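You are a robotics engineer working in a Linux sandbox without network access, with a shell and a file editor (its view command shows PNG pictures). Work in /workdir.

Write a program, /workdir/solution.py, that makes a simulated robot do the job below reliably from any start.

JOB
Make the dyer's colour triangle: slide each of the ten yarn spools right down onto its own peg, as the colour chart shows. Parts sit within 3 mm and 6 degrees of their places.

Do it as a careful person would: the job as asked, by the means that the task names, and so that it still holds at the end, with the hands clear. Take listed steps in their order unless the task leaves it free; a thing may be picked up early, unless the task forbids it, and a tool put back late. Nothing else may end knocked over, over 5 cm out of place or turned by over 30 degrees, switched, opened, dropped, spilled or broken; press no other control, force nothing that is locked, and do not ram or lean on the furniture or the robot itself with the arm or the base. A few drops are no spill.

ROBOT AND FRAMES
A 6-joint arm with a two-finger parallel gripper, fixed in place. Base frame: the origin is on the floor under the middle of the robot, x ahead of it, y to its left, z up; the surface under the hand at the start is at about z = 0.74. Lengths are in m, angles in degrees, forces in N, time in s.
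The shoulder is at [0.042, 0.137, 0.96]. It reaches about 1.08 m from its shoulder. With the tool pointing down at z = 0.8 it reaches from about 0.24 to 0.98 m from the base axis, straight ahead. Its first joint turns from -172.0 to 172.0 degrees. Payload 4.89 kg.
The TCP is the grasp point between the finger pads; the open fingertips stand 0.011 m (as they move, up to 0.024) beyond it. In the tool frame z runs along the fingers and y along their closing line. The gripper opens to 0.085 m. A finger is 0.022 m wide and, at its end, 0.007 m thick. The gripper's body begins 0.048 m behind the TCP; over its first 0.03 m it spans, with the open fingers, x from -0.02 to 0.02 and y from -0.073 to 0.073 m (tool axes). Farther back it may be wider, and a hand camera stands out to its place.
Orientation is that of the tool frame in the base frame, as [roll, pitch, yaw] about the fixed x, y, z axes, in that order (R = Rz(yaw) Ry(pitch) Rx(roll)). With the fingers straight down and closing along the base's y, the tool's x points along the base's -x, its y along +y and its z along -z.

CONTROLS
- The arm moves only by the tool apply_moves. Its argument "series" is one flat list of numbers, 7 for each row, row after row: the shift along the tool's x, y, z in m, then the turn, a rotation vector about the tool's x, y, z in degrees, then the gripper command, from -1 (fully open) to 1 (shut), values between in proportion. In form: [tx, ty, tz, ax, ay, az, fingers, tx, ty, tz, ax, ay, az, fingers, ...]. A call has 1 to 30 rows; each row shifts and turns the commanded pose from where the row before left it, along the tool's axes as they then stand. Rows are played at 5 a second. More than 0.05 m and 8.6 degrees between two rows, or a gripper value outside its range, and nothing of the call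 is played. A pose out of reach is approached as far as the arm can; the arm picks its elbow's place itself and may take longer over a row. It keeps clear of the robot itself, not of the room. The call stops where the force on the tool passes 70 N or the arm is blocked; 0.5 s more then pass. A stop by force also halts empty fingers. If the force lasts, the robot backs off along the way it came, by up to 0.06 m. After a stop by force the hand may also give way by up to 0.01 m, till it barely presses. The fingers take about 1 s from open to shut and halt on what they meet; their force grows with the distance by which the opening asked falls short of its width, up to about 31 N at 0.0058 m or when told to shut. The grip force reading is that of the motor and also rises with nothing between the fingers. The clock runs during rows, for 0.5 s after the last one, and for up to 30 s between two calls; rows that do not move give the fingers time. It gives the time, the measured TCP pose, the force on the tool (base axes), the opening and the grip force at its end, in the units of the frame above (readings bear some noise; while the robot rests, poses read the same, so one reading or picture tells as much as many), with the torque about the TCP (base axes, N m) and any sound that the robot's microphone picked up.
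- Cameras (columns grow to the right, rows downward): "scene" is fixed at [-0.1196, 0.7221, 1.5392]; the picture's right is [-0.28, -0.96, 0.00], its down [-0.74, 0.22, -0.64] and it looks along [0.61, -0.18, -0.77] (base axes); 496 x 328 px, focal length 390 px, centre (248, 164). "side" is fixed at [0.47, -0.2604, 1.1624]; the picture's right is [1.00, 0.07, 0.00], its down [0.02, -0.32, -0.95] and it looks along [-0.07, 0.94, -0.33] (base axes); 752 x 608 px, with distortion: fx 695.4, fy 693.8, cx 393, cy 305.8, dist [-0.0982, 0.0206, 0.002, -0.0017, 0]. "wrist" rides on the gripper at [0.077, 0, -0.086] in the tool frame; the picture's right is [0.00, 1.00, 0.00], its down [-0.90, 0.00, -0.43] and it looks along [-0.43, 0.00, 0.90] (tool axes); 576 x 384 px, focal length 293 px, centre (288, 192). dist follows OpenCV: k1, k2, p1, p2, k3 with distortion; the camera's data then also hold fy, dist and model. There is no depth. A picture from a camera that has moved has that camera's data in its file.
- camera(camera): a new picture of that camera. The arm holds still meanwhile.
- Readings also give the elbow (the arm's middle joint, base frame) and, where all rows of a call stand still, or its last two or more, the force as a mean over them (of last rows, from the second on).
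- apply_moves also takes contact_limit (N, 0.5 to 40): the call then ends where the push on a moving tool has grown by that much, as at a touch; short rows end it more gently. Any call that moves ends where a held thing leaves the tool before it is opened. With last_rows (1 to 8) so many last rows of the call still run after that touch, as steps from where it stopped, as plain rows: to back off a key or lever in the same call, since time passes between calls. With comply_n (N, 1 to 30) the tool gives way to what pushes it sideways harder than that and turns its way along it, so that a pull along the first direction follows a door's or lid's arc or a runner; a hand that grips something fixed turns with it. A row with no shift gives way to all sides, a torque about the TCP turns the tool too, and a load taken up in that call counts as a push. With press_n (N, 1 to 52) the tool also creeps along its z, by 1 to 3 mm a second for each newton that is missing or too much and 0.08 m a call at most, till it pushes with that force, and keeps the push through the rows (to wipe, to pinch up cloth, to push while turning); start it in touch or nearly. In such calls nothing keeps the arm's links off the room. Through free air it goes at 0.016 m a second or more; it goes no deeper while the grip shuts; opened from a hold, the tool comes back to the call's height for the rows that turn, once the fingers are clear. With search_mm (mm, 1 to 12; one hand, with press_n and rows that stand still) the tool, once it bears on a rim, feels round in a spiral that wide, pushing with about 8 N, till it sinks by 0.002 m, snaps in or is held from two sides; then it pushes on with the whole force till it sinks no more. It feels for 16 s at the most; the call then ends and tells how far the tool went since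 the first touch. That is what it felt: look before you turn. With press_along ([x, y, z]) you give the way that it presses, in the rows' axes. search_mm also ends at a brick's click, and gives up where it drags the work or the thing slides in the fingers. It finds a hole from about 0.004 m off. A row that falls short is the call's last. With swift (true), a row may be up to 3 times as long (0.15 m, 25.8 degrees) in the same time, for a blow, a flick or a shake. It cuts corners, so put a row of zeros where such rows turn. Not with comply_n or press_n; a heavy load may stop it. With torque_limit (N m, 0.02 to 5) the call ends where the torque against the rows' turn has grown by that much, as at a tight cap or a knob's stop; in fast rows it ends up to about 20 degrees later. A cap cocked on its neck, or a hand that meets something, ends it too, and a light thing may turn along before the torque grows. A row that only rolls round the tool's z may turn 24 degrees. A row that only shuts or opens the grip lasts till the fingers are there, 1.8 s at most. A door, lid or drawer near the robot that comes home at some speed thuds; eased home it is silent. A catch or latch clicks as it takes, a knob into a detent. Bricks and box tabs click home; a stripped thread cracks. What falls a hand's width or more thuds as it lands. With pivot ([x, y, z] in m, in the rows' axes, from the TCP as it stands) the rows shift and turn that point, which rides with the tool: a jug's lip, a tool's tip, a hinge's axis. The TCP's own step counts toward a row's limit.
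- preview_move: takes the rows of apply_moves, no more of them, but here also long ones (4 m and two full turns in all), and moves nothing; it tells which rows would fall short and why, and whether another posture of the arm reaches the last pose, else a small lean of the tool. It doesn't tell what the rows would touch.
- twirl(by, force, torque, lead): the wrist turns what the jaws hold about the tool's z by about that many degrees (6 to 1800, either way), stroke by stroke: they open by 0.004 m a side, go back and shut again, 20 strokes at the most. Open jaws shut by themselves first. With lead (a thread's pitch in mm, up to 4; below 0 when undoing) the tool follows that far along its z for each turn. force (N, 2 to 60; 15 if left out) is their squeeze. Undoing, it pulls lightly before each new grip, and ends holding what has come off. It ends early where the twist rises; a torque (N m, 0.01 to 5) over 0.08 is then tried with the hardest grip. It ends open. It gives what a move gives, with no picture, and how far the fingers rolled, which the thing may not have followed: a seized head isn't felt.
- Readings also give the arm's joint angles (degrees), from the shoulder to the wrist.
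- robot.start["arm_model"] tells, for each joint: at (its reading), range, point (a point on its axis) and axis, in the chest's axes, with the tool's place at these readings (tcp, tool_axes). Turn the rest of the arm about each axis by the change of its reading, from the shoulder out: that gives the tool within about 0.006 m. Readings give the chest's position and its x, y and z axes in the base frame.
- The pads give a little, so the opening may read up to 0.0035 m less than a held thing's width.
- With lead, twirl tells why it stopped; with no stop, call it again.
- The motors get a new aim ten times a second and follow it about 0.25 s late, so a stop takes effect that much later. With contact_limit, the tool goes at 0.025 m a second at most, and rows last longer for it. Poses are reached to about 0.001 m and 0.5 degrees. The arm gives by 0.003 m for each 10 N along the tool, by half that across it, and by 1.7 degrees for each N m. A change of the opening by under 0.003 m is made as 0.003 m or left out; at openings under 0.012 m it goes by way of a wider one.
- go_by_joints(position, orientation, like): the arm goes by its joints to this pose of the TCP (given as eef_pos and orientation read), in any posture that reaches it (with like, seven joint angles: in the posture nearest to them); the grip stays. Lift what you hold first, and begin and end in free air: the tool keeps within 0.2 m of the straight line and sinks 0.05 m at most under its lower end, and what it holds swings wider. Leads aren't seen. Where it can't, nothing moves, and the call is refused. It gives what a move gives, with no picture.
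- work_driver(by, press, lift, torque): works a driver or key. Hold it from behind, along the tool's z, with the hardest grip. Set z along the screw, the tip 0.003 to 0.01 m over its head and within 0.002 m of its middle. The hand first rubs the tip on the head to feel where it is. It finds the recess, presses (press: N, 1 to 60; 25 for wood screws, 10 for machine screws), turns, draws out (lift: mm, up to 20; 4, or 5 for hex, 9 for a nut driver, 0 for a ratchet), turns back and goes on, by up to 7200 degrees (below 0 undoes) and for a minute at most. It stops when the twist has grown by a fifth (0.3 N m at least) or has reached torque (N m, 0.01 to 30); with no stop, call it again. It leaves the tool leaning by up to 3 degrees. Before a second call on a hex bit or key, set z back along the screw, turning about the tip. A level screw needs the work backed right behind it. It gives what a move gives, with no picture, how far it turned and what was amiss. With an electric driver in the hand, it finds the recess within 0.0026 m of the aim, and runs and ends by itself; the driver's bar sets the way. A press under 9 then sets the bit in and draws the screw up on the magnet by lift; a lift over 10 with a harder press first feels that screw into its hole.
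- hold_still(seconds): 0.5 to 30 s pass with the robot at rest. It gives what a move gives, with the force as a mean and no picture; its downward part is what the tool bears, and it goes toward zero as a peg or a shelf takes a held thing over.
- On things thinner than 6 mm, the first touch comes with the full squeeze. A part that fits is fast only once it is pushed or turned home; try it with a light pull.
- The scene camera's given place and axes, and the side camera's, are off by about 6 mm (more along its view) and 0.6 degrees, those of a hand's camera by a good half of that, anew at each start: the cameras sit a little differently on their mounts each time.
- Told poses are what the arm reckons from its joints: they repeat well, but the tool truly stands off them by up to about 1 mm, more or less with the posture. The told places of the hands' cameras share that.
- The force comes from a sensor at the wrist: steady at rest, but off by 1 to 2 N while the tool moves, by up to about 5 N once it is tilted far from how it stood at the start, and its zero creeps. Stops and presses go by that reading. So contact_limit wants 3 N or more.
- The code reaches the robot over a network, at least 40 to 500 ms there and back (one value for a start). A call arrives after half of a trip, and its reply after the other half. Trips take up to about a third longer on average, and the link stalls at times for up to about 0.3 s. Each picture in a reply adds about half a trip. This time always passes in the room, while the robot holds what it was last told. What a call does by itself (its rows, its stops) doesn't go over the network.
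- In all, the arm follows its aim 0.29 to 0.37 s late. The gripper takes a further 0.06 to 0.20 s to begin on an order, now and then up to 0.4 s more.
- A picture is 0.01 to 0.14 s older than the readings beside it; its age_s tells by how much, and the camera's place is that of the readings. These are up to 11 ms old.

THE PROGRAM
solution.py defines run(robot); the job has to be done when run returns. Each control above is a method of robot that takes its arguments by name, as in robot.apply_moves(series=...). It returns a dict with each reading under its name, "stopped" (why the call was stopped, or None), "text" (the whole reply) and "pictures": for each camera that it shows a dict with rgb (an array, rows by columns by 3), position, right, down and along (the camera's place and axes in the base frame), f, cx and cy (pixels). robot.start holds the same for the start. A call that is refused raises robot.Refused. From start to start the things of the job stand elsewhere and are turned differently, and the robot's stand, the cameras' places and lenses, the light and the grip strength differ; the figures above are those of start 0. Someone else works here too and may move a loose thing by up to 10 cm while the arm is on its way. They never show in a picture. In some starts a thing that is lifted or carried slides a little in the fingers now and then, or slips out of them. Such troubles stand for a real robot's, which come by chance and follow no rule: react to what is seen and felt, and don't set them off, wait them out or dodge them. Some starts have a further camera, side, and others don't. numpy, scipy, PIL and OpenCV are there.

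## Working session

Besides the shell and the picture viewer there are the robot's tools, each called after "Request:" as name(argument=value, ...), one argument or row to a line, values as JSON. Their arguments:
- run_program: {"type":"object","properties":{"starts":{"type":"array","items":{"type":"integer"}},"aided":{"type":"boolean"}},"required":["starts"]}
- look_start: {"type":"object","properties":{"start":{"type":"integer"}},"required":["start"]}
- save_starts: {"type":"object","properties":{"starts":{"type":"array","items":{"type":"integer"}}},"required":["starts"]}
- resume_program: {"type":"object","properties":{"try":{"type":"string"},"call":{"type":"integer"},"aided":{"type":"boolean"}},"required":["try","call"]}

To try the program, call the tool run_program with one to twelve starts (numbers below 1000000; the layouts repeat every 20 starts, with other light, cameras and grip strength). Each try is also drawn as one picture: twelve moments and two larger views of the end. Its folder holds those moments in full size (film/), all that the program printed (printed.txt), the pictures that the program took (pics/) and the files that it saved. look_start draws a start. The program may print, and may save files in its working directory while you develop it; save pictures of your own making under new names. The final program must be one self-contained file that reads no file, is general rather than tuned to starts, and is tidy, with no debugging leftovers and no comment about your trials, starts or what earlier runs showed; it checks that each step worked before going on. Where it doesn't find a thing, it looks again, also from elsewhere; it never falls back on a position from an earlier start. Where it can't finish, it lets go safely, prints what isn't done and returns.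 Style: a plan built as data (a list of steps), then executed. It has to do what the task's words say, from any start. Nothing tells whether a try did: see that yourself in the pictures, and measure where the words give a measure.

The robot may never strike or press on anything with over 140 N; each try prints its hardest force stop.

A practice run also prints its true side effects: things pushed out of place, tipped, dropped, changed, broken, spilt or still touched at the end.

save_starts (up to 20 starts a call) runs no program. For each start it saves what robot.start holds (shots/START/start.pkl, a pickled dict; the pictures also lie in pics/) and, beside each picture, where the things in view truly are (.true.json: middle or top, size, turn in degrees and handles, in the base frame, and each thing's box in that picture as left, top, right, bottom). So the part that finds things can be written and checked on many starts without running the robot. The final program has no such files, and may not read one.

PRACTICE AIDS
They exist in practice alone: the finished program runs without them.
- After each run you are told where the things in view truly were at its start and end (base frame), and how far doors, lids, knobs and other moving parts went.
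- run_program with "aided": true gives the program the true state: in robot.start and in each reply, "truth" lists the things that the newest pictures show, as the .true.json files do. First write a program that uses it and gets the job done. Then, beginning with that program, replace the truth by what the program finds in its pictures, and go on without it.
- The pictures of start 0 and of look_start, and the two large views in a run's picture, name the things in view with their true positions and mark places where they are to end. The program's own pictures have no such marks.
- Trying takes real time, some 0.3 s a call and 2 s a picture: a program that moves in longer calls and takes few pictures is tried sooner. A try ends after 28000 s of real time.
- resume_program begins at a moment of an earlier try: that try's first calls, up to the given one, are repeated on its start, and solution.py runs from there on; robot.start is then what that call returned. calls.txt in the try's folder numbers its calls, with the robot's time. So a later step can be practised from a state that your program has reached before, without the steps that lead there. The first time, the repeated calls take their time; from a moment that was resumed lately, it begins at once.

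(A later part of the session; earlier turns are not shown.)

```bash
cd /workdir; ls; cat build.sh; cat src/debug.py; sed -n 1,450p src/main.py
```

```text
build.sh
pics
runs
shots
solution.py
src
start0
tmp
#!/bin/bash
cd /workdir
if [ "$1" = final ]; then cp src/main.py solution.py; else cat src/main.py src/debug.py $1 > solution.py; fi
python3 -c "import solution" && wc -l solution.py


# ======== development logging (not part of the final program)
import pickle as _pk, traceback as _tb
_LOG, _TXT = [], []
_print = print
def _say(*a): _TXT.append(f"[{len(_LOG)}] " + " ".join(str(x) for x in a))
def print(*a): _say("PRINT", *a); _print(f"[{len(_LOG)}]", *a)
def _mm(v): return np.round(np.asarray(v, float) * 1000, 1).tolist()
class _Rec:
    def __init__(s, r): s.r, s.start, s.Refused = r, r.start, r.Refused; s.truth = {}; s.note(r.start)
    def note(s, rep):
        for t in rep.get("truth") or []: s.truth[t["name"].split()[0]] = t
    def __getattr__(s, name):
        def call(**kw):
            rep = getattr(s.r, name)(**kw)
            _LOG.append((name, kw, {k: (v if k != "pictures" else {c: {a: b for a, b in p.items() if a != "rgb"} for c, p in v.items()}) for k, v in rep.items()}))
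            s.note(rep)
            if rep.get("stopped") and "as much as was asked" not in rep["stopped"]: _say("STOP", rep["stopped"], rep.get("eef_pos"), rep.get("grip_width"))
            if name == "preview_move" and "short" in rep["text"]: _say("preview", rep["text"][:160])
            if name == "apply_moves" and any(w in rep["text"] for w in ("sound", "thud", "heard", "microphone")): _say("SOUND", rep["text"].splitlines()[-1], rep.get("sound"))
            return rep
        return call
def _wrap(owner, name, show):
    f = getattr(owner, name) if owner else globals()[name]
    def g(*a, **k):
        r = f(*a, **k)
        try: _say(name, show(r, *a, **k))
        except Exception as e: _say(name, "logerr", repr(e))
        return r
    setattr(owner, name, g) if owner else globals().__setitem__(name, g)
def _sp(s): return None if s is None else (_mm(s.centre), np.round(s.axis, 2).tolist())
def _tr(d, c):
    t = d.robot.truth.get(c); return t and (t["centre"], t["tilt"], t["yaw"])
def _held(h): return _mm(h.centre), round(tilt_to_stand(h), 1)
def _trheld(d):
    t = d.robot.truth.get(d.holding); return t and (_mm((np.array(t["centre"]) - d.arm.pose.position) @ d.arm.pose.axes), t["tilt"])
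_wrap(None, "fit_trim", lambda r, *a: (len(a[0]), _mm(r[0][:3]), np.degrees(r[0][3:]).round(2).tolist(), _mm(r[1].origin), round(r[1].yaw, 2), _mm(r[2])))
_wrap(None, "fit_board", lambda r, *a: (_mm(r[0].origin), round(r[0].yaw, 2), round(float(r[1]), 2)))
_wrap(None, "fit_gripped", lambda r, *a: (_held(r[0]), bool(r[1])))
_wrap(None, "fit_outlines", lambda r, *a: (len(a[0]), _sp(r[0]), round(float(r[1]), 2)))
_wrap(None, "crossing", lambda r, *a: (_mm(r[0]), _mm(r[1])))
_wrap(None, "find_chart", lambda r, *a: (round(r[0], 1), _mm(r[1].origin), r[1].yaw))
_wrap(None, "find_mat", lambda r, *a: (_mm(r.origin), r.yaw))
_wrap(Dyer, "survey", lambda r, d: sorted(set(COLOURS) - set(d.world.spools)))
_wrap(Dyer, "approach", lambda r, d, c: (c, r and (_sp(r[0]), round(wrap(r[1].heading - bearing(r[1].position))), round(r[1].tilt)), "true", _tr(d, c)))
_wrap(Dyer, "take", lambda r, d, c, *a: (c, _held(d.held), d.arm.reading["grip_width"], d.arm.reading["clock"]))
_wrap(Dyer, "measure_held", lambda r, d, v: (bool(r), _held(d.held), "true", _trheld(d)))
_wrap(Dyer, "slide_down", lambda r, d, c, *a: (c, bool(r), "foot", _mm(d.arm.pose.carry(d.held).foot - peg_foot(d.world.board, c)), d.arm.reading["force"], "BAD" * (not r)))
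_wrap(Dyer, "set_down", lambda r, d: (_mm(d.arm.aim.position), round(d.arm.aim.tilt)))
_wrap(Dyer, "inspect", lambda r, d: (r, {c[:3]: _mm(np.linalg.norm(s.foot - peg_foot(d.world.board, c))) for c, s in d.world.spools.items()}))
_run = run
def run(robot):
    try: _run(_Rec(robot))
    except Exception: _say(_tb.format_exc()); raise
    finally:
        _pk.dump((_LOG, {k: v for k, v in robot.start.items() if k != "pictures"}), open("log.pkl", "wb")); open("log.txt", "w").write("\n".join(_TXT).replace("np.float64", "") + "\n")
"""Slides ten yarn spools onto the pegs of the dyer's colour triangle."""
from dataclasses import dataclass, replace
from functools import cached_property
from itertools import islice

import cv2
import numpy as np
from scipy.optimize import least_squares, minimize
from scipy.spatial.transform import Rotation

# ---------------------------------------------------------------- the things

CHART = (("yellow",), ("gold", "green"), ("orange", "brown", "teal"), ("red", "pink", "purple", "blue"))
# colour: hue, its tolerance (degrees), least and greatest saturation
YARN = {"yellow": (51, 9, .52, 2), "gold": (35, 8, .58, 2), "green": (105, 25, .28, 2), "orange": (15, 9, .57, 2),
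        "brown": (24, 8, .24, .57), "teal": (180, 22, .28, 2), "red": (359, 9, .45, 2), "pink": (335, 14, .36, 2),
        "purple": (271, 20, .27, 2), "blue": (231, 18, .36, 2)}
COLOURS = list(YARN)

TABLE_Z, MAT_THICKNESS, BOARD_THICKNESS = 0.74, 0.009, 0.018
MAT_OUTLINE = np.array([[-.34, -.16], [.34, -.16], [.34, .16], [-.34, .16]])
BOARD_OUTLINE = np.array([[-.1495, -.0985], [.1495, -.0985], [.1495, -.0693], [.0249, .1472], [-.0249, .1472],
                          [-.1495, -.0693]])
PEG_PITCH, PEG_RADIUS, PEG_HEIGHT = 0.064, 0.004, 0.036
SPOOL_RADIUS, SPOOL_END_RADIUS, SPOOL_LENGTH, CORE_RADIUS = 0.0168, 0.016, 0.046, 0.0055
RINGED, RING_RADIUS = ("yellow", "red", "blue"), 0.018      # rings printed round the corner pegs
CHART_WIDTH, CHART_HEIGHT, CHART_LEAN = 0.42, 0.268, np.radians(27)
LATTICE = {colour: np.array([k - row / 2, (2 - row) * 3 ** .5 / 2])
           for row, colours in enumerate(CHART) for k, colour in enumerate(colours)}

UP = np.array([0., 0., 1.])


def unit(v):
    return v / np.maximum(np.linalg.norm(v, axis=-1, keepdims=True), 1e-12)


def wrap(degrees):
    return (degrees + 180) % 360 - 180


def bearing(v):
    return np.degrees(np.arctan2(v[1], v[0]))


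def level(degrees):
    return np.array([np.cos(np.radians(degrees)), np.sin(np.radians(degrees)), 0.])


def circle(axis, count):
    """Unit vectors all round an axis."""
    first = unit(np.cross(axis, np.eye(3)[np.argmin(np.abs(axis))]))
    angles = np.linspace(0, 2 * np.pi, count, endpoint=False)[:, None]
    return np.cos(angles) * first + np.sin(angles) * np.cross(axis, first)


@dataclass(frozen=True)
class Frame:
    """The place of a thing that stands level."""
    x: float
    y: float
    z: float
    yaw: float

    @property
    def origin(self):
        return np.array([self.x, self.y, self.z])

    @property
    def axes(self):
        return np.array([level(self.yaw), level(self.yaw + 90), UP])

    def to_base(self, points):
        points = np.asarray(points, float)
        return points @ self.axes[:points.shape[-1]] + self.origin

    def to_local(self, points):
        return (points - self.origin) @ self.axes.T


def peg_foot(board, colour):
    return board.to_base(LATTICE[colour] * PEG_PITCH)


def chart_disc(colour):
    """The middle of a colour's disc, from the middle of the chart's front foot."""
    across, up = LATTICE[colour] * [.0755, .0704] + [0, .136]
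    return np.array([across, up * np.sin(CHART_LEAN), up * np.cos(CHART_LEAN)])


def outside(outline, points):
    """How far points lie outside a convex, anticlockwise outline."""
    along = unit(np.roll(outline, -1, 0) - outline)
    normals = np.c_[along[:, 1], -along[:, 0]]
    return (points[..., :2] @ normals.T - (normals * outline).sum(1)).max(-1)


@dataclass(frozen=True)
class Spool:
    centre: np.ndarray
    axis: np.ndarray

    @property
    def top(self):
        return self.centre + self.axis * SPOOL_LENGTH / 2

    @property
    def foot(self):
        return self.centre - self.axis * SPOOL_LENGTH / 2

    def hull(self):
        round_ = circle(self.axis, 20)
        rings = ((-.5, SPOOL_END_RADIUS), (-.3, SPOOL_RADIUS), (.3, SPOOL_RADIUS), (.5, SPOOL_END_RADIUS))
        return np.vstack([self.centre + self.axis * SPOOL_LENGTH * at + round_ * radius for at, radius in rings])


def standing(foot):
    return Spool(foot + UP * SPOOL_LENGTH / 2, UP)


# ---------------------------------------------------------------- pictures

FINGER_ROW = 212    # rows of the wrist picture above this one never show the fingers


class View:
    """A picture with its camera; trim corrects the camera's seat (shift, turn), white its colour cast."""

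    def __init__(self, picture, trim=np.zeros(6), white=np.ones(3)):
        self.picture = picture
        self.rgb = np.asarray(picture["rgb"], np.float32)
        self.white = np.float32(white)
        self.focal = picture["f"]
        self.middle = np.array([picture["cx"], picture["cy"]]) - .5
        self.seat(trim)

    def seat(self, trim):
        told = Rotation.from_matrix(np.array([self.picture[key] for key in ("right", "down", "along")]).T)
        self.origin = np.asarray(self.picture["position"]) + told.apply(trim[:3])
        self.axes = (told * Rotation.from_rotvec(trim[3:])).as_matrix()

    def project(self, points):
        local = (points - self.origin) @ self.axes
        return self.middle + self.focal * local[..., :2] / np.maximum(local[..., 2:], 1e-3)

    def ray(self, pixels):
        flat = (np.asarray(pixels) - self.middle) / self.focal
        return unit(np.concatenate([flat, np.ones_like(flat[..., :1])], -1) @ self.axes.T)

    def on_level(self, pixels, z):
        ray = self.ray(pixels)
        return self.origin + ray * (z - self.origin[2]) / np.minimum(ray[..., 2:], -1e-3)

    def scale(self, point):
        """Pixels to the metre at a point."""
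        return self.focal / max((point - self.origin) @ self.axes[:, 2], 1e-3)

    def shows(self, pixels, margin=0, last_row=None):
        rows, columns = self.rgb.shape[:2]
        u, v = pixels[..., 0], pixels[..., 1]
        return (u >= margin) & (u <= columns - 1 - margin) & (v >= margin) & (v <= (last_row or rows - 1) - margin)

    def silhouette(self, points, grow=0):
        mask = np.zeros(self.rgb.shape[:2], np.uint8)
        hull = cv2.convexHull(np.int32(np.clip(self.project(points), -4000, 4000) * 16))
        cv2.fillConvexPoly(mask, hull, 1, shift=4)
        return (cv2.dilate(mask, np.ones((2 * grow + 1,) * 2)) if grow else mask) > 0

    def plan(self, image, grid, z):
        """The image as it falls on a level grid of points, and where the grid is in view."""
        pixels = self.project(np.dstack([grid, np.full(grid.shape[:2], z)]))
        return sample(image, np.clip(pixels, -9, 9999)), self.shows(pixels)

    @cached_property
    def pale(self):
        """The weakest channel: high on white and cream, low on yarn and on the mat."""
        return self.rgb.min(2)

    @cached_property
    def hsv(self):
        return cv2.cvtColor(cv2.GaussianBlur(self.rgb, (0, 0), .9) / self.white, cv2.COLOR_RGB2HSV)

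    @cached_property
    def labels(self):
        """For each pixel the number of its yarn colour, or -1."""
        hue, saturation, value = cv2.split(self.hsv)
        glare = cv2.dilate(self.rgb[..., 0], np.ones((3, 3))) > 252
        hue = hue - 4 * (glare & (hue < 70))
        misfit = np.array([np.where((saturation > least) & (saturation < most), np.abs(wrap(hue - own)) / span, 9)
                           for own, span, least, most in YARN.values()])
        return np.where((misfit.min(0) < 1) & (value > 12), misfit.argmin(0), -1)

    def dyed(self, colour):
        return np.float32(self.labels == COLOURS.index(colour))


def sample(image, pixels):
    pixels = np.float32(pixels)
    grid = pixels if pixels.ndim == 3 else pixels[None]
    values = cv2.remap(np.float32(image), grid, None, cv2.INTER_LINEAR, borderMode=cv2.BORDER_REPLICATE)
    return values if pixels.ndim == 3 else values[0]


def square_grid(middle, half, cell):
    steps = np.arange(-half, half + cell / 2, cell)
    return np.dstack(np.meshgrid(middle[0] + steps, middle[1] + steps))


def find_along(image, pixels, normals, reach, ridge=False):
    """Where along each normal the image rises most steeply (or has a ridge): offset in pixels, strength."""
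    offsets = np.arange(-reach - 2, reach + 2.01, .5)
    profile = sample(image, pixels[:, None] + normals[:, None] * offsets[:, None])
    signal = (profile - profile.min(1, keepdims=True))[:, 1:-1] if ridge else profile[:, 2:] - profile[:, :-2]
    best = 3 + np.argmax(signal[:, 3:-3], 1)
    rows, near = np.arange(len(best))[:, None], best[:, None] + np.arange(-3, 4)
    peak = signal[rows[:, 0], best]
    weight = np.maximum(signal[rows, near] - (.6 if ridge else .3) * peak[:, None], 1e-6)
    return (weight * offsets[1:-1][near]).sum(1) / weight.sum(1), peak


def image_normals(view, points, tangents, inner):
    """Pixels of contour points and their normals, which point away from the inner point."""
    pixels = view.project(points)
    along = unit(view.project(points + 1e-4 * tangents) - pixels)
    normals = np.c_[along[:, 1], -along[:, 0]]
    return pixels, normals * np.sign(((pixels - view.project(inner)) * normals).sum(1))[:, None]


# ---------------------------------------------------------------- finding the board, the mat and the chart

def match_outline(view, outline, z, middle, half, cell, yaws, sign=1, inner_band=1.):
    """For each yaw the best (score, frame) of an outline that is paler (sign -1: darker) than its surroundings."""
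    grid = square_grid(middle, half, cell)
    plan, shown = view.plan(np.log(cv2.GaussianBlur(view.pale, (0, 0), .8) + 15), grid, z)
    plan = np.where(shown, plan, plan[shown].mean() if shown.any() else 0).astype(np.float32)
    patch = square_grid((0, 0), cell * np.ceil((np.linalg.norm(outline, axis=1).max() + .03) / cell), cell)
    matches = []
    for yaw in yaws:
        beyond = outside(outline, patch @ Frame(0, 0, 0, yaw).axes[:2, :2].T)
        inner, outer = (beyond < 0) & (beyond > -inner_band), (beyond >= 0) & (beyond < .025)
        step = np.float32(inner / inner.sum() - outer / outer.sum()) * sign / 2
        mean, contrast = cv2.filter2D(plan, -1, np.abs(step)), cv2.filter2D(plan, -1, step)
        score = contrast / np.sqrt(np.maximum(cv2.filter2D(plan ** 2, -1, np.abs(step)) - mean ** 2, 0) + .02)
        best = np.unravel_index(np.argmax(score * shown), score.shape)
        matches.append((float(score[best]), Frame(*grid[best], z, yaw)))
    return matches


def board_guesses(view, z, middle, half, cell):
    """Likely places of the board, best first: its outline, with red and yellow at their corners."""
    guesses = []
    near = {colour: cv2.dilate(view.dyed(colour), np.ones((7, 7))) for colour in ("red", "yellow")}
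    for score, board in match_outline(view, BOARD_OUTLINE, z, middle, half, cell, range(0, 360, 4)):
        for colour, image in near.items():
            ring = peg_foot(board, colour) + .013 * circle(UP, 8)
            score += .12 * sample(image, view.project(ring)).mean()
        guesses.append((score, board))
    return sorted(guesses, key=lambda guess: -guess[0])


def find_mat(view, board):
    def best(cell, yaws):
        return max(match_outline(view, MAT_OUTLINE, board.z - BOARD_THICKNESS, board.origin, .55, cell, yaws, -1, .03),
                   key=lambda match: match[0])
    return best(.003, best(.006, range(0, 180, 4))[1].yaw + np.arange(-3, 3.1, .75))[1]


def find_chart(view, board, table_z):
    """The standing chart, by its ten discs: (how many of them were matched, frame)."""
    cell = .005
    grid = square_grid(board.origin, .6, cell)
    plans = {}
    for colour in COLOURS:
        plan, shown = view.plan(view.dyed(colour), grid, table_z + chart_disc(colour)[2])
        plans[colour] = cv2.GaussianBlur(plan * shown, (0, 0), 2)
    matches = []
    for yaw in range(0, 360, 2):
        score = 0
        for colour, plan in plans.items():
            shift = Frame(0, 0, 0, yaw).to_base(chart_disc(colour))[:2] / cell
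            score = score + cv2.warpAffine(plan, np.c_[np.eye(2), -shift], plan.shape)
        best = np.unravel_index(np.argmax(score), score.shape)
        matches.append((float(score[best]), Frame(*grid[best], table_z, yaw)))
    return max(matches, key=lambda match: match[0])


def white_of(view, board):
    """The colour cast, from the grey mat round the board."""
    ring = np.vstack([board.to_base(np.linspace(a, b, 30) * grown) for grown in (1.15, 1.25, 1.35)
                      for a, b in zip(BOARD_OUTLINE, np.roll(BOARD_OUTLINE, -1, 0))])
    pixels = view.project(ring - UP * BOARD_THICKNESS)
    colours = sample(cv2.blur(view.rgb, (5, 5)), pixels)[view.shows(pixels)]
    grey = colours[(colours.min(1) > .75 * colours.max(1)) & (colours.min(1) > 25) & (colours.max(1) < 150)]
    return np.median(grey / grey.mean(1, keepdims=True), 0) if len(grey) > 30 else view.white


# ---------------------------------------------------------------- measuring the board

RIM_BIAS, PEG_BIAS = .5, -.4    # pixels by which white spreads over its dark neighbours


def peg_contour(view, foot):
    round_ = circle(UP, 12)
    towards = (view.origin - foot) * [1, 1, 0]
    facing = round_ @ towards > PEG_RADIUS
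    points = [foot + round_ * PEG_RADIUS + np.where(facing, 0, PEG_HEIGHT - .002)[:, None] * UP]
    tangents = [np.cross(UP, round_)]
    if np.linalg.norm(towards) > 5 * PEG_RADIUS:
        heights = np.linspace(.2, .8, 4)[:, None] * PEG_HEIGHT * UP
        for side in (-1, 1):
            points.append(foot + heights + side * PEG_RADIUS * np.cross(UP, unit(towards)))
            tangents.append(np.tile(UP, (4, 1)))
    return np.vstack(points), np.vstack(tangents), foot + UP * PEG_HEIGHT / 2


def rim_contour(view, board):
    """The stretches of the board's upper rim whose side face is hidden from the camera."""
    corners = board.to_base(BOARD_OUTLINE)
    points, tangents = [], []
    for start, end in zip(corners, np.roll(corners, -1, 0)):
        along, length = unit(end - start), np.linalg.norm(end - start)
        if (view.origin - start) @ np.cross(along, UP) < .01:
            steps = np.linspace(.009, length - .009, max(3, int(length / .01)))[:, None]
            points.append(start + steps * along)
            tangents.append(np.tile(along, (len(steps), 1)))
    return np.vstack(points), np.vstack(tangents), board.origin


class BoardEdges:
    """The board's rim and pegs, matched with the edges of one picture."""

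    def __init__(self, view, board, hidden, reach):
        contours = [rim_contour(view, board)] + [peg_contour(view, peg_foot(board, colour)) for colour in COLOURS]
        points = np.vstack([contour[0] for contour in contours])
        pixels, normals = (np.vstack(part) for part in zip(*(image_normals(view, *contour) for contour in contours)))
        on_rim = np.arange(len(points)) < len(contours[0][0])
        sought = view.shows(pixels, 4, FINGER_ROW + 4) & (sample(hidden, pixels) == 0)
        paler = np.where(on_rim[:, None], -normals, normals)
        offset, slope = find_along(view.rgb[..., 2], pixels, paler, reach)
        found = pixels + offset[:, None] * paler - np.where(on_rim, RIM_BIAS, PEG_BIAS)[:, None] * normals
        good = sought & (slope > 10)
        self.view, self.sought = view, int(sought.sum())
        self.points, self.found, self.normals = board.to_local(points[good]), found[good], normals[good]

    def errors(self, board):
        return ((self.found - self.view.project(board.to_base(self.points))) * self.normals).sum(1)

    def agreement(self, board):
        return (np.abs(self.errors(board)) < 1).sum() / max(self.sought, 20)


def shifted(board, change):
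    return Frame(board.x + change[0], board.y + change[1], board.z + change[2], board.yaw + change[3] / .003)


def fit_board(view, board, hidden, reaches=(5, 3, 2), z_weight=3000):
    """Refines the board's place in one picture: (frame, share of its edges that agree)."""
    height = board.z
    for reach in reaches:
        edges = BoardEdges(view, board, hidden, reach)

        def errors(change):
            moved = shifted(board, change)
            return np.r_[edges.errors(moved), change * 300, (moved.z - height) * z_weight]
        fit = least_squares(errors, np.zeros(4), x_scale=.001, loss="soft_l1" if reach > 3 else "cauchy", f_scale=.5)
        board = shifted(board, fit.x)
    return board, BoardEdges(view, board, hidden, 2).agreement(board)


def fit_trim(sightings, board_z):
    """The wrist camera's true seat from (view, board, hidden) seen from several sides:
    (trim, board, the largest disagreement between the views)."""
    edges = [BoardEdges(view, board, hidden, 2) for view, board, hidden in sightings]
    first = sightings[0][1]

    def errors(q):
        parts = [q[:3] / .006, q[3:6] / .007, [(first.z + q[8] - board_z) / .002], q[10:] / .0006]
        for k, matched in enumerate(edges):
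            matched.view.seat(q[:6])
            misses = matched.errors(shifted(first, q[6:10] + q[10 + 4 * k:14 + 4 * k]))
            parts.append(misses / (1 + misses ** 2) ** .25 / .5)
        return np.concatenate(parts)
    q = least_squares(errors, np.zeros(10 + 4 * len(edges)), x_scale=.001).x
    return q[:6], shifted(first, q[6:10]), np.abs(q[10:]).max()


# ---------------------------------------------------------------- finding and measuring spools

def core_points(view, spool, reach):
    """The cream core on a spool's upper end: directions from its middle, found pixels, normals, contrast."""
    round_ = circle(spool.axis, 24)
    pixels, normals = image_normals(view, spool.top + round_ * CORE_RADIUS, np.cross(spool.axis, round_), spool.top)
    offset, contrast = find_along(view.pale, pixels, normals, reach, ridge=True)
    return round_, pixels + offset[:, None] * normals, normals, contrast


def centre_core(view, top):
    """Refines the middle of an upright spool's core at the given height; None if it is no clean circle."""
    for _ in range(3):
        scale = view.scale(top)
        reach = max(1, round(.002 * scale))
        round_, found, _, contrast = core_points(view, standing(top - UP * SPOOL_LENGTH), reach)
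        radial = ((view.on_level(found, top[2]) - top) * round_).sum(1)
        terms = np.c_[round_[:, :2], np.ones(len(round_))]
        fit = np.linalg.lstsq(terms, radial, rcond=None)[0]
        top = top + np.r_[fit[:2], 0]
    clean = np.median(np.abs(radial - terms @ fit)) < max(.0004, .3 / scale) and np.percentile(contrast, 20) > 6
    return top if clean and .75 < fit[2] / CORE_RADIUS < 1.25 else None


def yarn_colour(view, spool):
    """The colour of the yarn round a spool's core, or None."""
    face = np.vstack([spool.top + radius * circle(spool.axis, 24) for radius in (.009, .011, .013)])
    pixels = view.project(face)
    if view.shows(pixels).mean() < .7:
        return None
    u, v = np.int32(np.round(pixels[view.shows(pixels)])).T
    if (view.labels[v, u] >= 0).mean() < .6:
        return None
    votes = np.bincount(view.labels[v, u] + 1, minlength=len(COLOURS) + 1)[1:] / len(u)
    body = view.labels[view.silhouette(spool.hull())]
    votes = (votes + .02) * (np.bincount(body + 1, minlength=len(COLOURS) + 1)[1:] / max(len(body), 1))
    return COLOURS[int(np.argmax(votes))]


def find_cores(view, heights):
    """Upright spools by their dark bore in a cream core: a list of (score, colour, middle of the top)."""
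    cores = []
    for z in heights:
        above = view.origin[2] - z
        cell = .0008
        grid = square_grid(view.on_level(view.middle, z), min(1.3 * above, .48), cell)
        plan, shown = view.plan(view.pale, grid, z)
        radius = np.linalg.norm(square_grid((0, 0), 12 * cell, cell), axis=2)
        blur = np.hypot(.0008, 1.1 * above / view.focal)
        pattern = np.float32(np.exp(-.5 * ((radius - CORE_RADIUS) / blur) ** 2) + .2 * (radius > CORE_RADIUS))
        score = np.pad(cv2.matchTemplate(plan, pattern, cv2.TM_CCOEFF_NORMED), 12) * shown
        for peak in zip(*np.nonzero((score > .45) & (score == cv2.dilate(score, np.ones((15, 15)))))):
            top = np.r_[grid[peak], z]
            colour = yarn_colour(view, standing(top - UP * SPOOL_LENGTH))
            top = centre_core(view, top) if colour else None
            if top is not None and view.shows(view.project(top), CORE_RADIUS * view.scale(top)):
                cores.append((float(score[peak]), colour, top))
    return sorted(cores, key=lambda core: -core[0])


def crossing(views, points):
    """Where the lines of sight to these points meet: (point, the largest miss)."""
    across = [np.eye(3) - np.outer(ray, ray) for ray in (unit(p - view.origin) for view, p in zip(views, points))]
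    point = np.linalg.lstsq(sum(across), sum(a @ view.origin for a, view in zip(across, views)), rcond=1e-4)[0]
```

```bash
cd /workdir; sed -n 450,900p src/main.py
```

```text
    point = np.linalg.lstsq(sum(across), sum(a @ view.origin for a, view in zip(across, views)), rcond=1e-4)[0]
    return point, max(np.linalg.norm(a @ (point - view.origin)) for a, view in zip(across, views))


def yarn_patches(view, colour, unknown, z):
    """Patches of a yarn colour that are about as large as a spool: their middles at the given height."""
    mask = cv2.morphologyEx(np.uint8(view.dyed(colour) * ~unknown), cv2.MORPH_OPEN, np.ones((4, 4)))
    count, _, boxes, middles = cv2.connectedComponentsWithStats(cv2.morphologyEx(mask, cv2.MORPH_CLOSE, np.ones((5, 5))))
    patches = []
    for k in range(1, count):
        point = view.on_level(middles[k], z)
        area = boxes[k, cv2.CC_STAT_AREA] / view.scale(point) ** 2 * (view.ray(middles[k]) @ view.axes[:, 2])
        if .2 < area / (2 * SPOOL_RADIUS * SPOOL_LENGTH) < 2:
            patches.append(point)
    return patches


class Outline:
    """Compares a spool's silhouette with the yarn that one picture shows round a point."""

    def __init__(self, view, colour, unknown, point):
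        half = int(.05 * view.scale(point))
        self.view, self.corner = view, np.round(view.project(point)) - half
        window = square_grid((half, half), half, 1) + self.corner
        dyed = cv2.morphologyEx(view.dyed(colour), cv2.MORPH_CLOSE, np.ones((3, 3)))
        dyed = sample(cv2.morphologyEx(dyed, cv2.MORPH_OPEN, np.ones((3, 3))), window)
        self.known = view.shows(window) & (sample(unknown, window) == 0)
        self.yarn = dyed * self.known

    def cover(self, points):
        mask = np.zeros(self.yarn.shape, np.uint8)
        corners = np.clip(self.view.project(points) - self.corner, -2000, 2000)
        return cv2.fillConvexPoly(mask, cv2.convexHull(np.int32(corners * 16)), 255, cv2.LINE_AA, 4) / np.float32(255)

    def overlap(self, spool):
        near_end = spool.top if (self.view.origin - spool.centre) @ spool.axis > 0 else spool.foot
        counted = self.known * (1 - self.cover(near_end + circle(spool.axis, 10) * 1.3 * CORE_RADIUS))
        model = self.cover(spool.hull()) * counted
        both = (model * self.yarn).sum()
        return both / (model.sum() + (self.yarn * counted).sum() - both + 1)


def fit_outlines(outlines, guesses, build, steps):
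    """The spool, built from its parameters, that covers the yarn best: (spool, overlap)."""
    def misfit(q):
        spool = build(q)
        return 1 - np.mean([outline.overlap(spool) for outline in outlines])

    def refine(q):
        simplex = q + np.vstack([np.zeros(len(q)), np.diag(steps)])
        return minimize(misfit, q, method="Nelder-Mead", options={"initial_simplex": simplex, "maxfev": 45 * len(q)})
    best = refine(min(map(refine, sorted(np.array(guesses), key=misfit)[:3]), key=lambda fit: fit.fun).x)
    return build(best.x), 1 - best.fun


def loose_spool(q):
    """A spool from its middle, the bearing of its axis and the axis's rise."""
    axis = level(q[3]) * np.cos(np.radians(q[4])) + UP * np.sin(np.radians(q[4]))
    return Spool(np.array(q[:3]), axis if axis[2] >= 0 else -axis)


def gripped_spool(q):
    """A spool in the tool's frame from its middle and its swing between the pads."""
    return Spool(np.array(q[:3]), np.array([np.sin(q[3] / .03), 0, -np.cos(q[3] / .03)]))


def fit_gripped(view, pose, held):
    """Refines a held spool by its core and its lower rim: (spool in the tool's frame, whether both were clear)."""
    q = first = np.r_[held.centre, .03 * np.arctan2(held.axis[0], -held.axis[2])]
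    for reach in (5, 3, 2):
        spool = pose.carry(gripped_spool(q))
        core_round, core_found, core_normals, contrast = core_points(view, spool, reach)
        rim_round = circle(spool.axis, 60)
        rim_round = rim_round[rim_round @ pose.axes[:, 0] > .6]
        rim = spool.foot + rim_round * SPOOL_END_RADIUS
        pixels, rim_normals = image_normals(view, rim, np.cross(spool.axis, rim_round), spool.centre)
        offset, slope = find_along(view.pale, pixels, rim_normals, reach + 1)
        rim_found, sharp = pixels + offset[:, None] * rim_normals, slope > 12
        local = (np.vstack([spool.top + core_round * CORE_RADIUS, rim[sharp]]) - pose.position) @ pose.axes
        found, normals = np.vstack([core_found, rim_found[sharp]]), np.vstack([core_normals, rim_normals[sharp]])

        def errors(new, old=q):
            turn = Rotation.from_rotvec([0, (old[3] - new[3]) / .03, 0])
            points = pose.to_base(turn.apply(local - old[:3]) + new[:3])
            return np.r_[((found - view.project(points)) * normals).sum(1), (new - first) * 150]
        q = least_squares(errors, q, x_scale=.001, loss="soft_l1", f_scale=.5).x
        close = np.abs(errors(q)[:-4]) < 1.2
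    count = len(core_found)
    return gripped_spool(q), close[:count].mean() > .7 and np.median(contrast) > 8 and close[count:].sum() >= 6


# ---------------------------------------------------------------- the arm

FULL_OPENING, OPENING = 0.085, 0.052
CAMERA = np.array([.077, 0, -.086])
GRIP_DEPTH = 0.011              # of the TCP under an upright spool's top
TILT_RANGE = (-42, 54)          # beyond these the hand's cameras come too near the table


class Trouble(Exception):
    """A step did not work out; it may be tried again after a fresh look."""


@dataclass(frozen=True)
class Pose:
    """The tool points down; its camera looks towards heading, and tilt leans the wrist that way."""
    position: np.ndarray
    heading: float
    tilt: float = 0.

    @property
    def axes(self):
        return Rotation.from_euler("ZY", [self.heading, self.tilt + 180], degrees=True).as_matrix()

    def to_base(self, points):
        return points @ self.axes.T + self.position

    def carry(self, held):
        return Spool(self.to_base(held.centre), self.axes @ held.axis)

    def take(self, spool):
        axis = spool.axis @ self.axes
        return Spool((spool.centre - self.position) @ self.axes, axis if axis[2] < 0 else -axis)

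    def raised(self, by):
        return replace(self, position=self.position + UP * by)


def posed(local, target, heading, tilt=0.):
    """The pose that brings a point of the tool's frame to the target."""
    return Pose(target - Pose(target, heading, tilt).axes @ local, heading, tilt)


def viewpoint(target, heading, distance, slant, tilt=0.):
    """The pose from which the wrist camera sees the target, slant degrees off the tool's axis."""
    ray = np.array([-np.sin(np.radians(slant)), 0, np.cos(np.radians(slant))])
    return posed(CAMERA + ray * distance, target, heading, tilt)


def tilt_to_stand(held):
    return float(np.degrees(np.arctan2(held.axis[0], -held.axis[2])))


def between(start, end, step, turn):
    """Poses from start to end; the heading turns the way that keeps the last joint off its stops."""
    outwards = bearing(start.position)
    swing = wrap(bearing(end.position) - outwards)
    swing += wrap(end.heading - bearing(end.position)) - wrap(start.heading - outwards)
    lean = end.tilt - start.tilt
    count = int(max(1, np.ceil(np.linalg.norm(end.position - start.position) / step), np.ceil(np.hypot(swing, lean) / turn)))
    return [Pose(start.position + (end.position - start.position) * share, start.heading + swing * share,
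                 start.tilt + lean * share) for share in np.arange(1, count + 1) / count]


def box_edges(low, high):
    counts = np.int32(np.ceil(np.abs(np.subtract(high, low)) / .012)) + 1
    index = np.indices(counts).reshape(3, -1).T
    index = index[((index == 0) | (index == counts - 1)).sum(1) >= 2]
    return low + index / (counts - 1) * np.subtract(high, low)


def hand_points(opening):
    """Points on the edges of the fingers, the gripper and its cameras, in the tool's frame."""
    inner, tip = opening / 2, .024 - .013 * (opening / FULL_OPENING) ** 2
    finger = np.vstack([box_edges((-.011, inner, tip - .038), (.011, inner + .008, tip)),
                        box_edges((-.007, inner, tip - .038), (.007, inner + .014, tip - .008)),
                        box_edges((-.018, inner, -.06), (.018, inner + .03, tip - .04))])
    return np.vstack([finger, finger * [1, -1, 1],
                      box_edges((-.02, -.073, -.09), (.02, .073, -.048)),
                      box_edges((-.04, -.04, -.19), (.04, .04, -.08)),
                      box_edges((.066, -.02, -.118), (.106, .02, -.078)),
                      box_edges((-.062, -.025, -.118), (-.033, .025, -.079))])


def wrist_points(pose):
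    """Middles of the wrist's housings."""
    middle = pose.to_base(np.array([0, 0, -.242]))
    reach = middle[:2] - [.06, 0]
    side = level(bearing(reach) + 90 - np.degrees(np.arcsin(min(1, .137 / np.linalg.norm(reach)))))
    second = middle + .1 * unit(np.cross(side, pose.axes[:, 2]))
    return np.array([middle, second, second - .065 * side, second - .13 * side])


class Arm:
    """Moves the tool between poses and keeps track of the pose that was last commanded."""

    def __init__(self, robot):
        self.robot, self.reading = robot, robot.start
        self.opening = FULL_OPENING
        self.aim = self.pose

    @property
    def axes(self):
        return Rotation.from_euler("xyz", self.reading["orientation"], degrees=True).as_matrix()

    @property
    def pose(self):
        heading = bearing(self.axes[:, 1]) - 90
        tilt = np.degrees(np.arctan2(-self.axes[:, 2] @ level(heading), -self.axes[2, 2]))
        return Pose(np.array(self.reading["eef_pos"], float), wrap(heading), tilt)

    def path(self, stops, step=.045, turn=8.):
        poses = [self.aim]
        for stop in stops:
            poses += between(poses[-1], stop, step, turn)
        return poses

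    def rows(self, poses):
        grip = 1 - 2 * self.opening / FULL_OPENING
        return [[*(new.position - old.position) @ old.axes,
                 *Rotation.from_matrix(old.axes.T @ new.axes).as_rotvec(degrees=True), grip]
                for old, new in zip(poses, poses[1:])]

    def reaches(self, stops):
        try:
            reply = self.robot.preview_move(series=np.ravel(self.rows(self.path(stops, .25, 40.))).tolist())
        except self.robot.Refused:
            return False
        return "short" not in reply["text"]

    def play(self, rows, goal, **guards):
        """Plays rows; the aim is then the goal, drawn a little towards the reading, or the reading if far off."""
        self.reading = self.robot.apply_moves(series=np.ravel(rows).tolist(), **guards)
        now = self.pose
        miss, twist, lean = now.position - goal.position, wrap(now.heading - goal.heading), now.tilt - goal.tilt
        arrived = np.linalg.norm(miss) < .003 and max(abs(twist), abs(lean)) < 1.5
        share = np.where(np.abs(miss) < .0015, .2, 1.)
        turn_share = .2 if max(abs(twist), abs(lean)) < .7 else 1.
        self.aim = Pose(goal.position + miss * share, goal.heading + twist * turn_share, goal.tilt + lean * turn_share)
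        return arrived and not self.reading["stopped"]

    def go(self, *stops, step=.045, **guards):
        """Moves through the stops; False if the arm was stopped or fell short."""
        poses = self.path(stops, step)
        for first in range(0, len(poses) - 1, 30):
            part = poses[first:first + 31]
            if not self.play(self.rows(part), part[-1], **guards):
                return False
        return True

    def set_fingers(self, opening):
        self.opening = opening
        self.play(self.rows([self.aim, self.aim]), self.aim)

    def feel_in(self):
        """Feels round under a light push until what the tool holds sinks in."""
        down = (-UP @ self.aim.axes).tolist()
        self.play(self.rows([self.aim] * 6), self.aim, press_n=9, search_mm=4, press_along=down)

    @property
    def holds(self):
        return self.opening == 0 and .026 < self.reading["grip_width"] < .039


# ---------------------------------------------------------------- what stands where

class World:
    def __init__(self):
        self.board = self.mat = self.chart = None
        self.spools = {}        # colour: where it was last seen, unless it is in the hand

    @property
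    def levels(self):
        """Heights of the board, the mat and the table."""
        return self.board.z - np.cumsum([0, BOARD_THICKNESS, MAT_THICKNESS])

    def floor(self, point):
        if outside(BOARD_OUTLINE, self.board.to_local(point)) < .004:
            return self.levels[0]
        return self.levels[1 if outside(MAT_OUTLINE, self.mat.to_local(point)) < .002 else 2]

    def floor_gap(self, points):
        gaps = [points[:, 2] - self.levels[2]]
        for frame, outline in ((self.board, BOARD_OUTLINE), (self.mat, MAT_OUTLINE)):
            local = frame.to_local(points)
            gaps.append(np.maximum(outside(outline, local), local[:, 2]))
        return np.min(gaps)

    def gap(self, points, ignore=None):
        """The least distance of the points from the pegs, the spools and the chart."""
        bodies = [(peg_foot(self.board, colour), UP, PEG_RADIUS, PEG_HEIGHT) for colour in COLOURS]
        bodies += [(spool.centre, spool.axis, SPOOL_RADIUS, SPOOL_LENGTH / 2)
                   for colour, spool in self.spools.items() if colour != ignore]
        middles, axes, radii, halves = (np.array(part) for part in zip(*bodies))
        offsets = points[:, None] - middles
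        along = (offsets * axes).sum(2)
        across = np.sqrt(np.maximum((offsets ** 2).sum(2) - along ** 2, 0))
        gap = np.maximum(across - radii, np.abs(along) - halves).min()
        if self.chart:
            x, y, z = self.chart.to_local(points).T
            face = z * np.sin(CHART_LEAN) - y * np.cos(CHART_LEAN)
            gap = min(gap, np.max([face, np.abs(x) - CHART_WIDTH / 2, z - CHART_HEIGHT], 0).min() - .006)
        return gap

    def room(self, pose, opening, ignore=None, held=None):
        """The least distance of the hand, the wrist and a held spool from things; negative if under a surface."""
        hand, wrist = pose.to_base(hand_points(opening)), wrist_points(pose)
        if self.floor_gap(hand) < .0015 or self.floor_gap(wrist) < .075:
            return -1.
        if held:
            hand = np.vstack([hand, pose.carry(held).hull()])
        return min(self.gap(hand, ignore), self.gap(wrist, ignore) - .065)

    def seated(self, colour):
        spool = self.spools.get(colour)
        return bool(spool and spool.axis[2] > .995 and np.linalg.norm(spool.foot - peg_foot(self.board, colour)) < .003)

    def hidden(self, view, but=None):
        """The part of a picture that known spools take up."""
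        mask = np.zeros(view.pale.shape, bool)
        for colour, spool in self.spools.items():
            if colour != but and view.shows(view.project(spool.centre), -60):
                mask |= view.silhouette(spool.hull(), 3)
        return mask

    def lookalikes(self, view, colour):
        """The part of a picture where this colour may be hidden or may be something other than its spool."""
        mask = self.hidden(view, colour) & (view.labels != COLOURS.index(colour))
        for name in COLOURS:
            foot = peg_foot(self.board, name)
            mask |= view.silhouette(np.vstack([foot + UP * z + PEG_RADIUS * circle(UP, 8) for z in (0, PEG_HEIGHT)]), 1)
        if colour in RINGED:
            mask |= view.silhouette(peg_foot(self.board, colour) + RING_RADIUS * circle(UP, 16), 2)
        if self.chart:
            face = self.chart.to_base(chart_disc(colour))
            normal = self.chart.to_base([0, -np.cos(CHART_LEAN), np.sin(CHART_LEAN)]) - self.chart.origin
            mask |= view.silhouette(face + .036 * circle(normal, 12))
        return mask

    def note_cores(self, view, skip=None):
        """Enters the upright spools that a picture shows and returns their colours."""
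        seen = set()
        for _, colour, top in find_cores(view, self.levels[:2] + SPOOL_LENGTH):
            pixel = view.project(top)
            printed = np.linalg.norm(view.on_level(pixel, self.board.z) - peg_foot(self.board, colour)) < .008
            if colour in seen or colour == skip or (printed and colour in RINGED):
                continue
            tops = [view.on_level(pixel, z + SPOOL_LENGTH) for z in self.levels]
            top = min(tops, key=lambda top: abs(top[2] - SPOOL_LENGTH - self.floor(top)))
            self.spools[colour] = standing(top - UP * SPOOL_LENGTH)
            seen.add(colour)
        return seen


# ---------------------------------------------------------------- the job

class Dyer:
    def __init__(self, robot):
        self.robot, self.arm, self.world = robot, Arm(robot), World()
        self.trim, self.white = np.zeros(6), np.array([1.05, 1., .95])
        self.holding = self.held = None     # the colour in the hand, and that spool in the tool's frame

    # ---- looking and moving

    def look(self):
        return View(self.robot.camera(camera="wrist")["pictures"]["wrist"], self.trim, self.white)

    def go(self, *stops, **options):
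        arrived = self.arm.go(*stops, **options)
        self.check_grip()
        if not arrived:
            raise Trouble(f"the arm did not arrive ({self.arm.reading['stopped'] or 'out of reach'})")

    def check_grip(self):
        if self.holding and not self.arm.holds:
            colour, self.holding, self.held = self.holding, None, None
            raise Trouble(f"the {colour} spool left the fingers")

    def room(self, pose, ignore=None):
        opening = 2 * SPOOL_RADIUS if self.holding else self.arm.opening
        return self.world.room(pose, opening, ignore, self.held)

    def route(self, goal):
        """Stops that lead to the goal: up, across and down, as low as is clear; None if none is."""
        start = self.arm.aim
        lowest = max(min(start.position[2], goal.position[2]), self.world.board.z + .096)
        for height in lowest + np.array([0, .04, .08, .14, .22]):
            ends = [pose.raised(max(0, height - pose.position[2])) for pose in (start, goal)]
            if all(self.room(pose) > .008 for pose in ends[:1] + between(*ends, .025, 12.)):
                stops = [stop for stop, pose in zip(ends, (start, goal)) if stop.position[2] > pose.position[2] + 1e-4]
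                return stops + [goal]
        return None

    def travel(self, goals, then=lambda goal: []):
        """Goes to the first goal that has a clear route and, with the stops after it, is in reach."""
        for goal in goals:
            stops = self.route(goal)
            if stops and self.arm.reaches(stops + then(goal)):
                self.go(*stops)
                return goal
        raise Trouble("no clear way there")

    def headings(self, point, span=90, step=15):
        """Headings at a point, those nearest to straight outwards first."""
        return [bearing(point) + turn for turn in sorted(range(-span, span + 1, step), key=abs)]

    def look_at(self, point, distance, slant, turn=0):
        poses = (viewpoint(point, heading + turn, distance * farther, slant)
                 for farther in (1, 1.3, 1.7, .8) for heading in self.headings(point, 60, 30))
        self.travel(pose for pose in poses if self.room(pose) > .015)
        return self.look()

    def look_from_high(self, point, turn=0, distance=.5, tilt=0.):
        """A picture from above everything on the table."""
        for lower in (0, .06, .12):
            pose = viewpoint(point, bearing(point) + turn, distance - lower, 13, tilt)
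            start = self.arm.aim.raised(max(0, min(pose.position[2], point[2] + .3) - self.arm.aim.position[2]))
            if self.arm.reaches([start, pose]):
                self.go(start, pose)
                return self.look()
        return None

    # ---- the board

    def board_in(self, view, near):
        """The board as a picture from high above shows it, or None."""
        z = self.world.board.z if self.world.board else near[2]
        weight = 3000 if self.world.board else 100
        for score, guess in board_guesses(view, z, near, .5, .004)[:4]:
            hidden = np.zeros(view.pale.shape, bool)
            if self.world.mat:
                for colour in COLOURS:
                    if self.world.seated(colour):
                        hidden |= view.silhouette(standing(peg_foot(guess, colour)).hull(), 2)
            board, agreement = fit_board(view, guess, hidden, (6, 4, 3, 2), weight)
            if score > .6 and agreement > .5:
                return board
        return None

    def board_places(self):
        """Where to look for the board: as the scene camera suggests, then all round the arm."""
        z = TABLE_Z + MAT_THICKNESS + BOARD_THICKNESS
        picture = self.robot.start["pictures"]["scene"]
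        for _ in range(2):
            yield board_guesses(View(picture, white=self.white), z, (.35, .1), .85, .007)[0][1].origin
            picture = self.robot.camera(camera="scene")["pictures"]["scene"]
        for angle in (0, 40, 80, -40, -80):
            yield .62 * level(angle) + UP * z

    def find_board(self):
        self.world = World()
        for place in self.board_places():
            for _ in range(2):
                view = self.look_from_high(place)
                board = view and self.board_in(view, place)
                if board and np.linalg.norm((board.origin - place)[:2]) < .06:
                    self.white = white_of(view, board)
                    return self.calibrate(view, board)
                if view is None:
                    break
                score, guess = board_guesses(view, place[2], place, .5, .006)[0]
```

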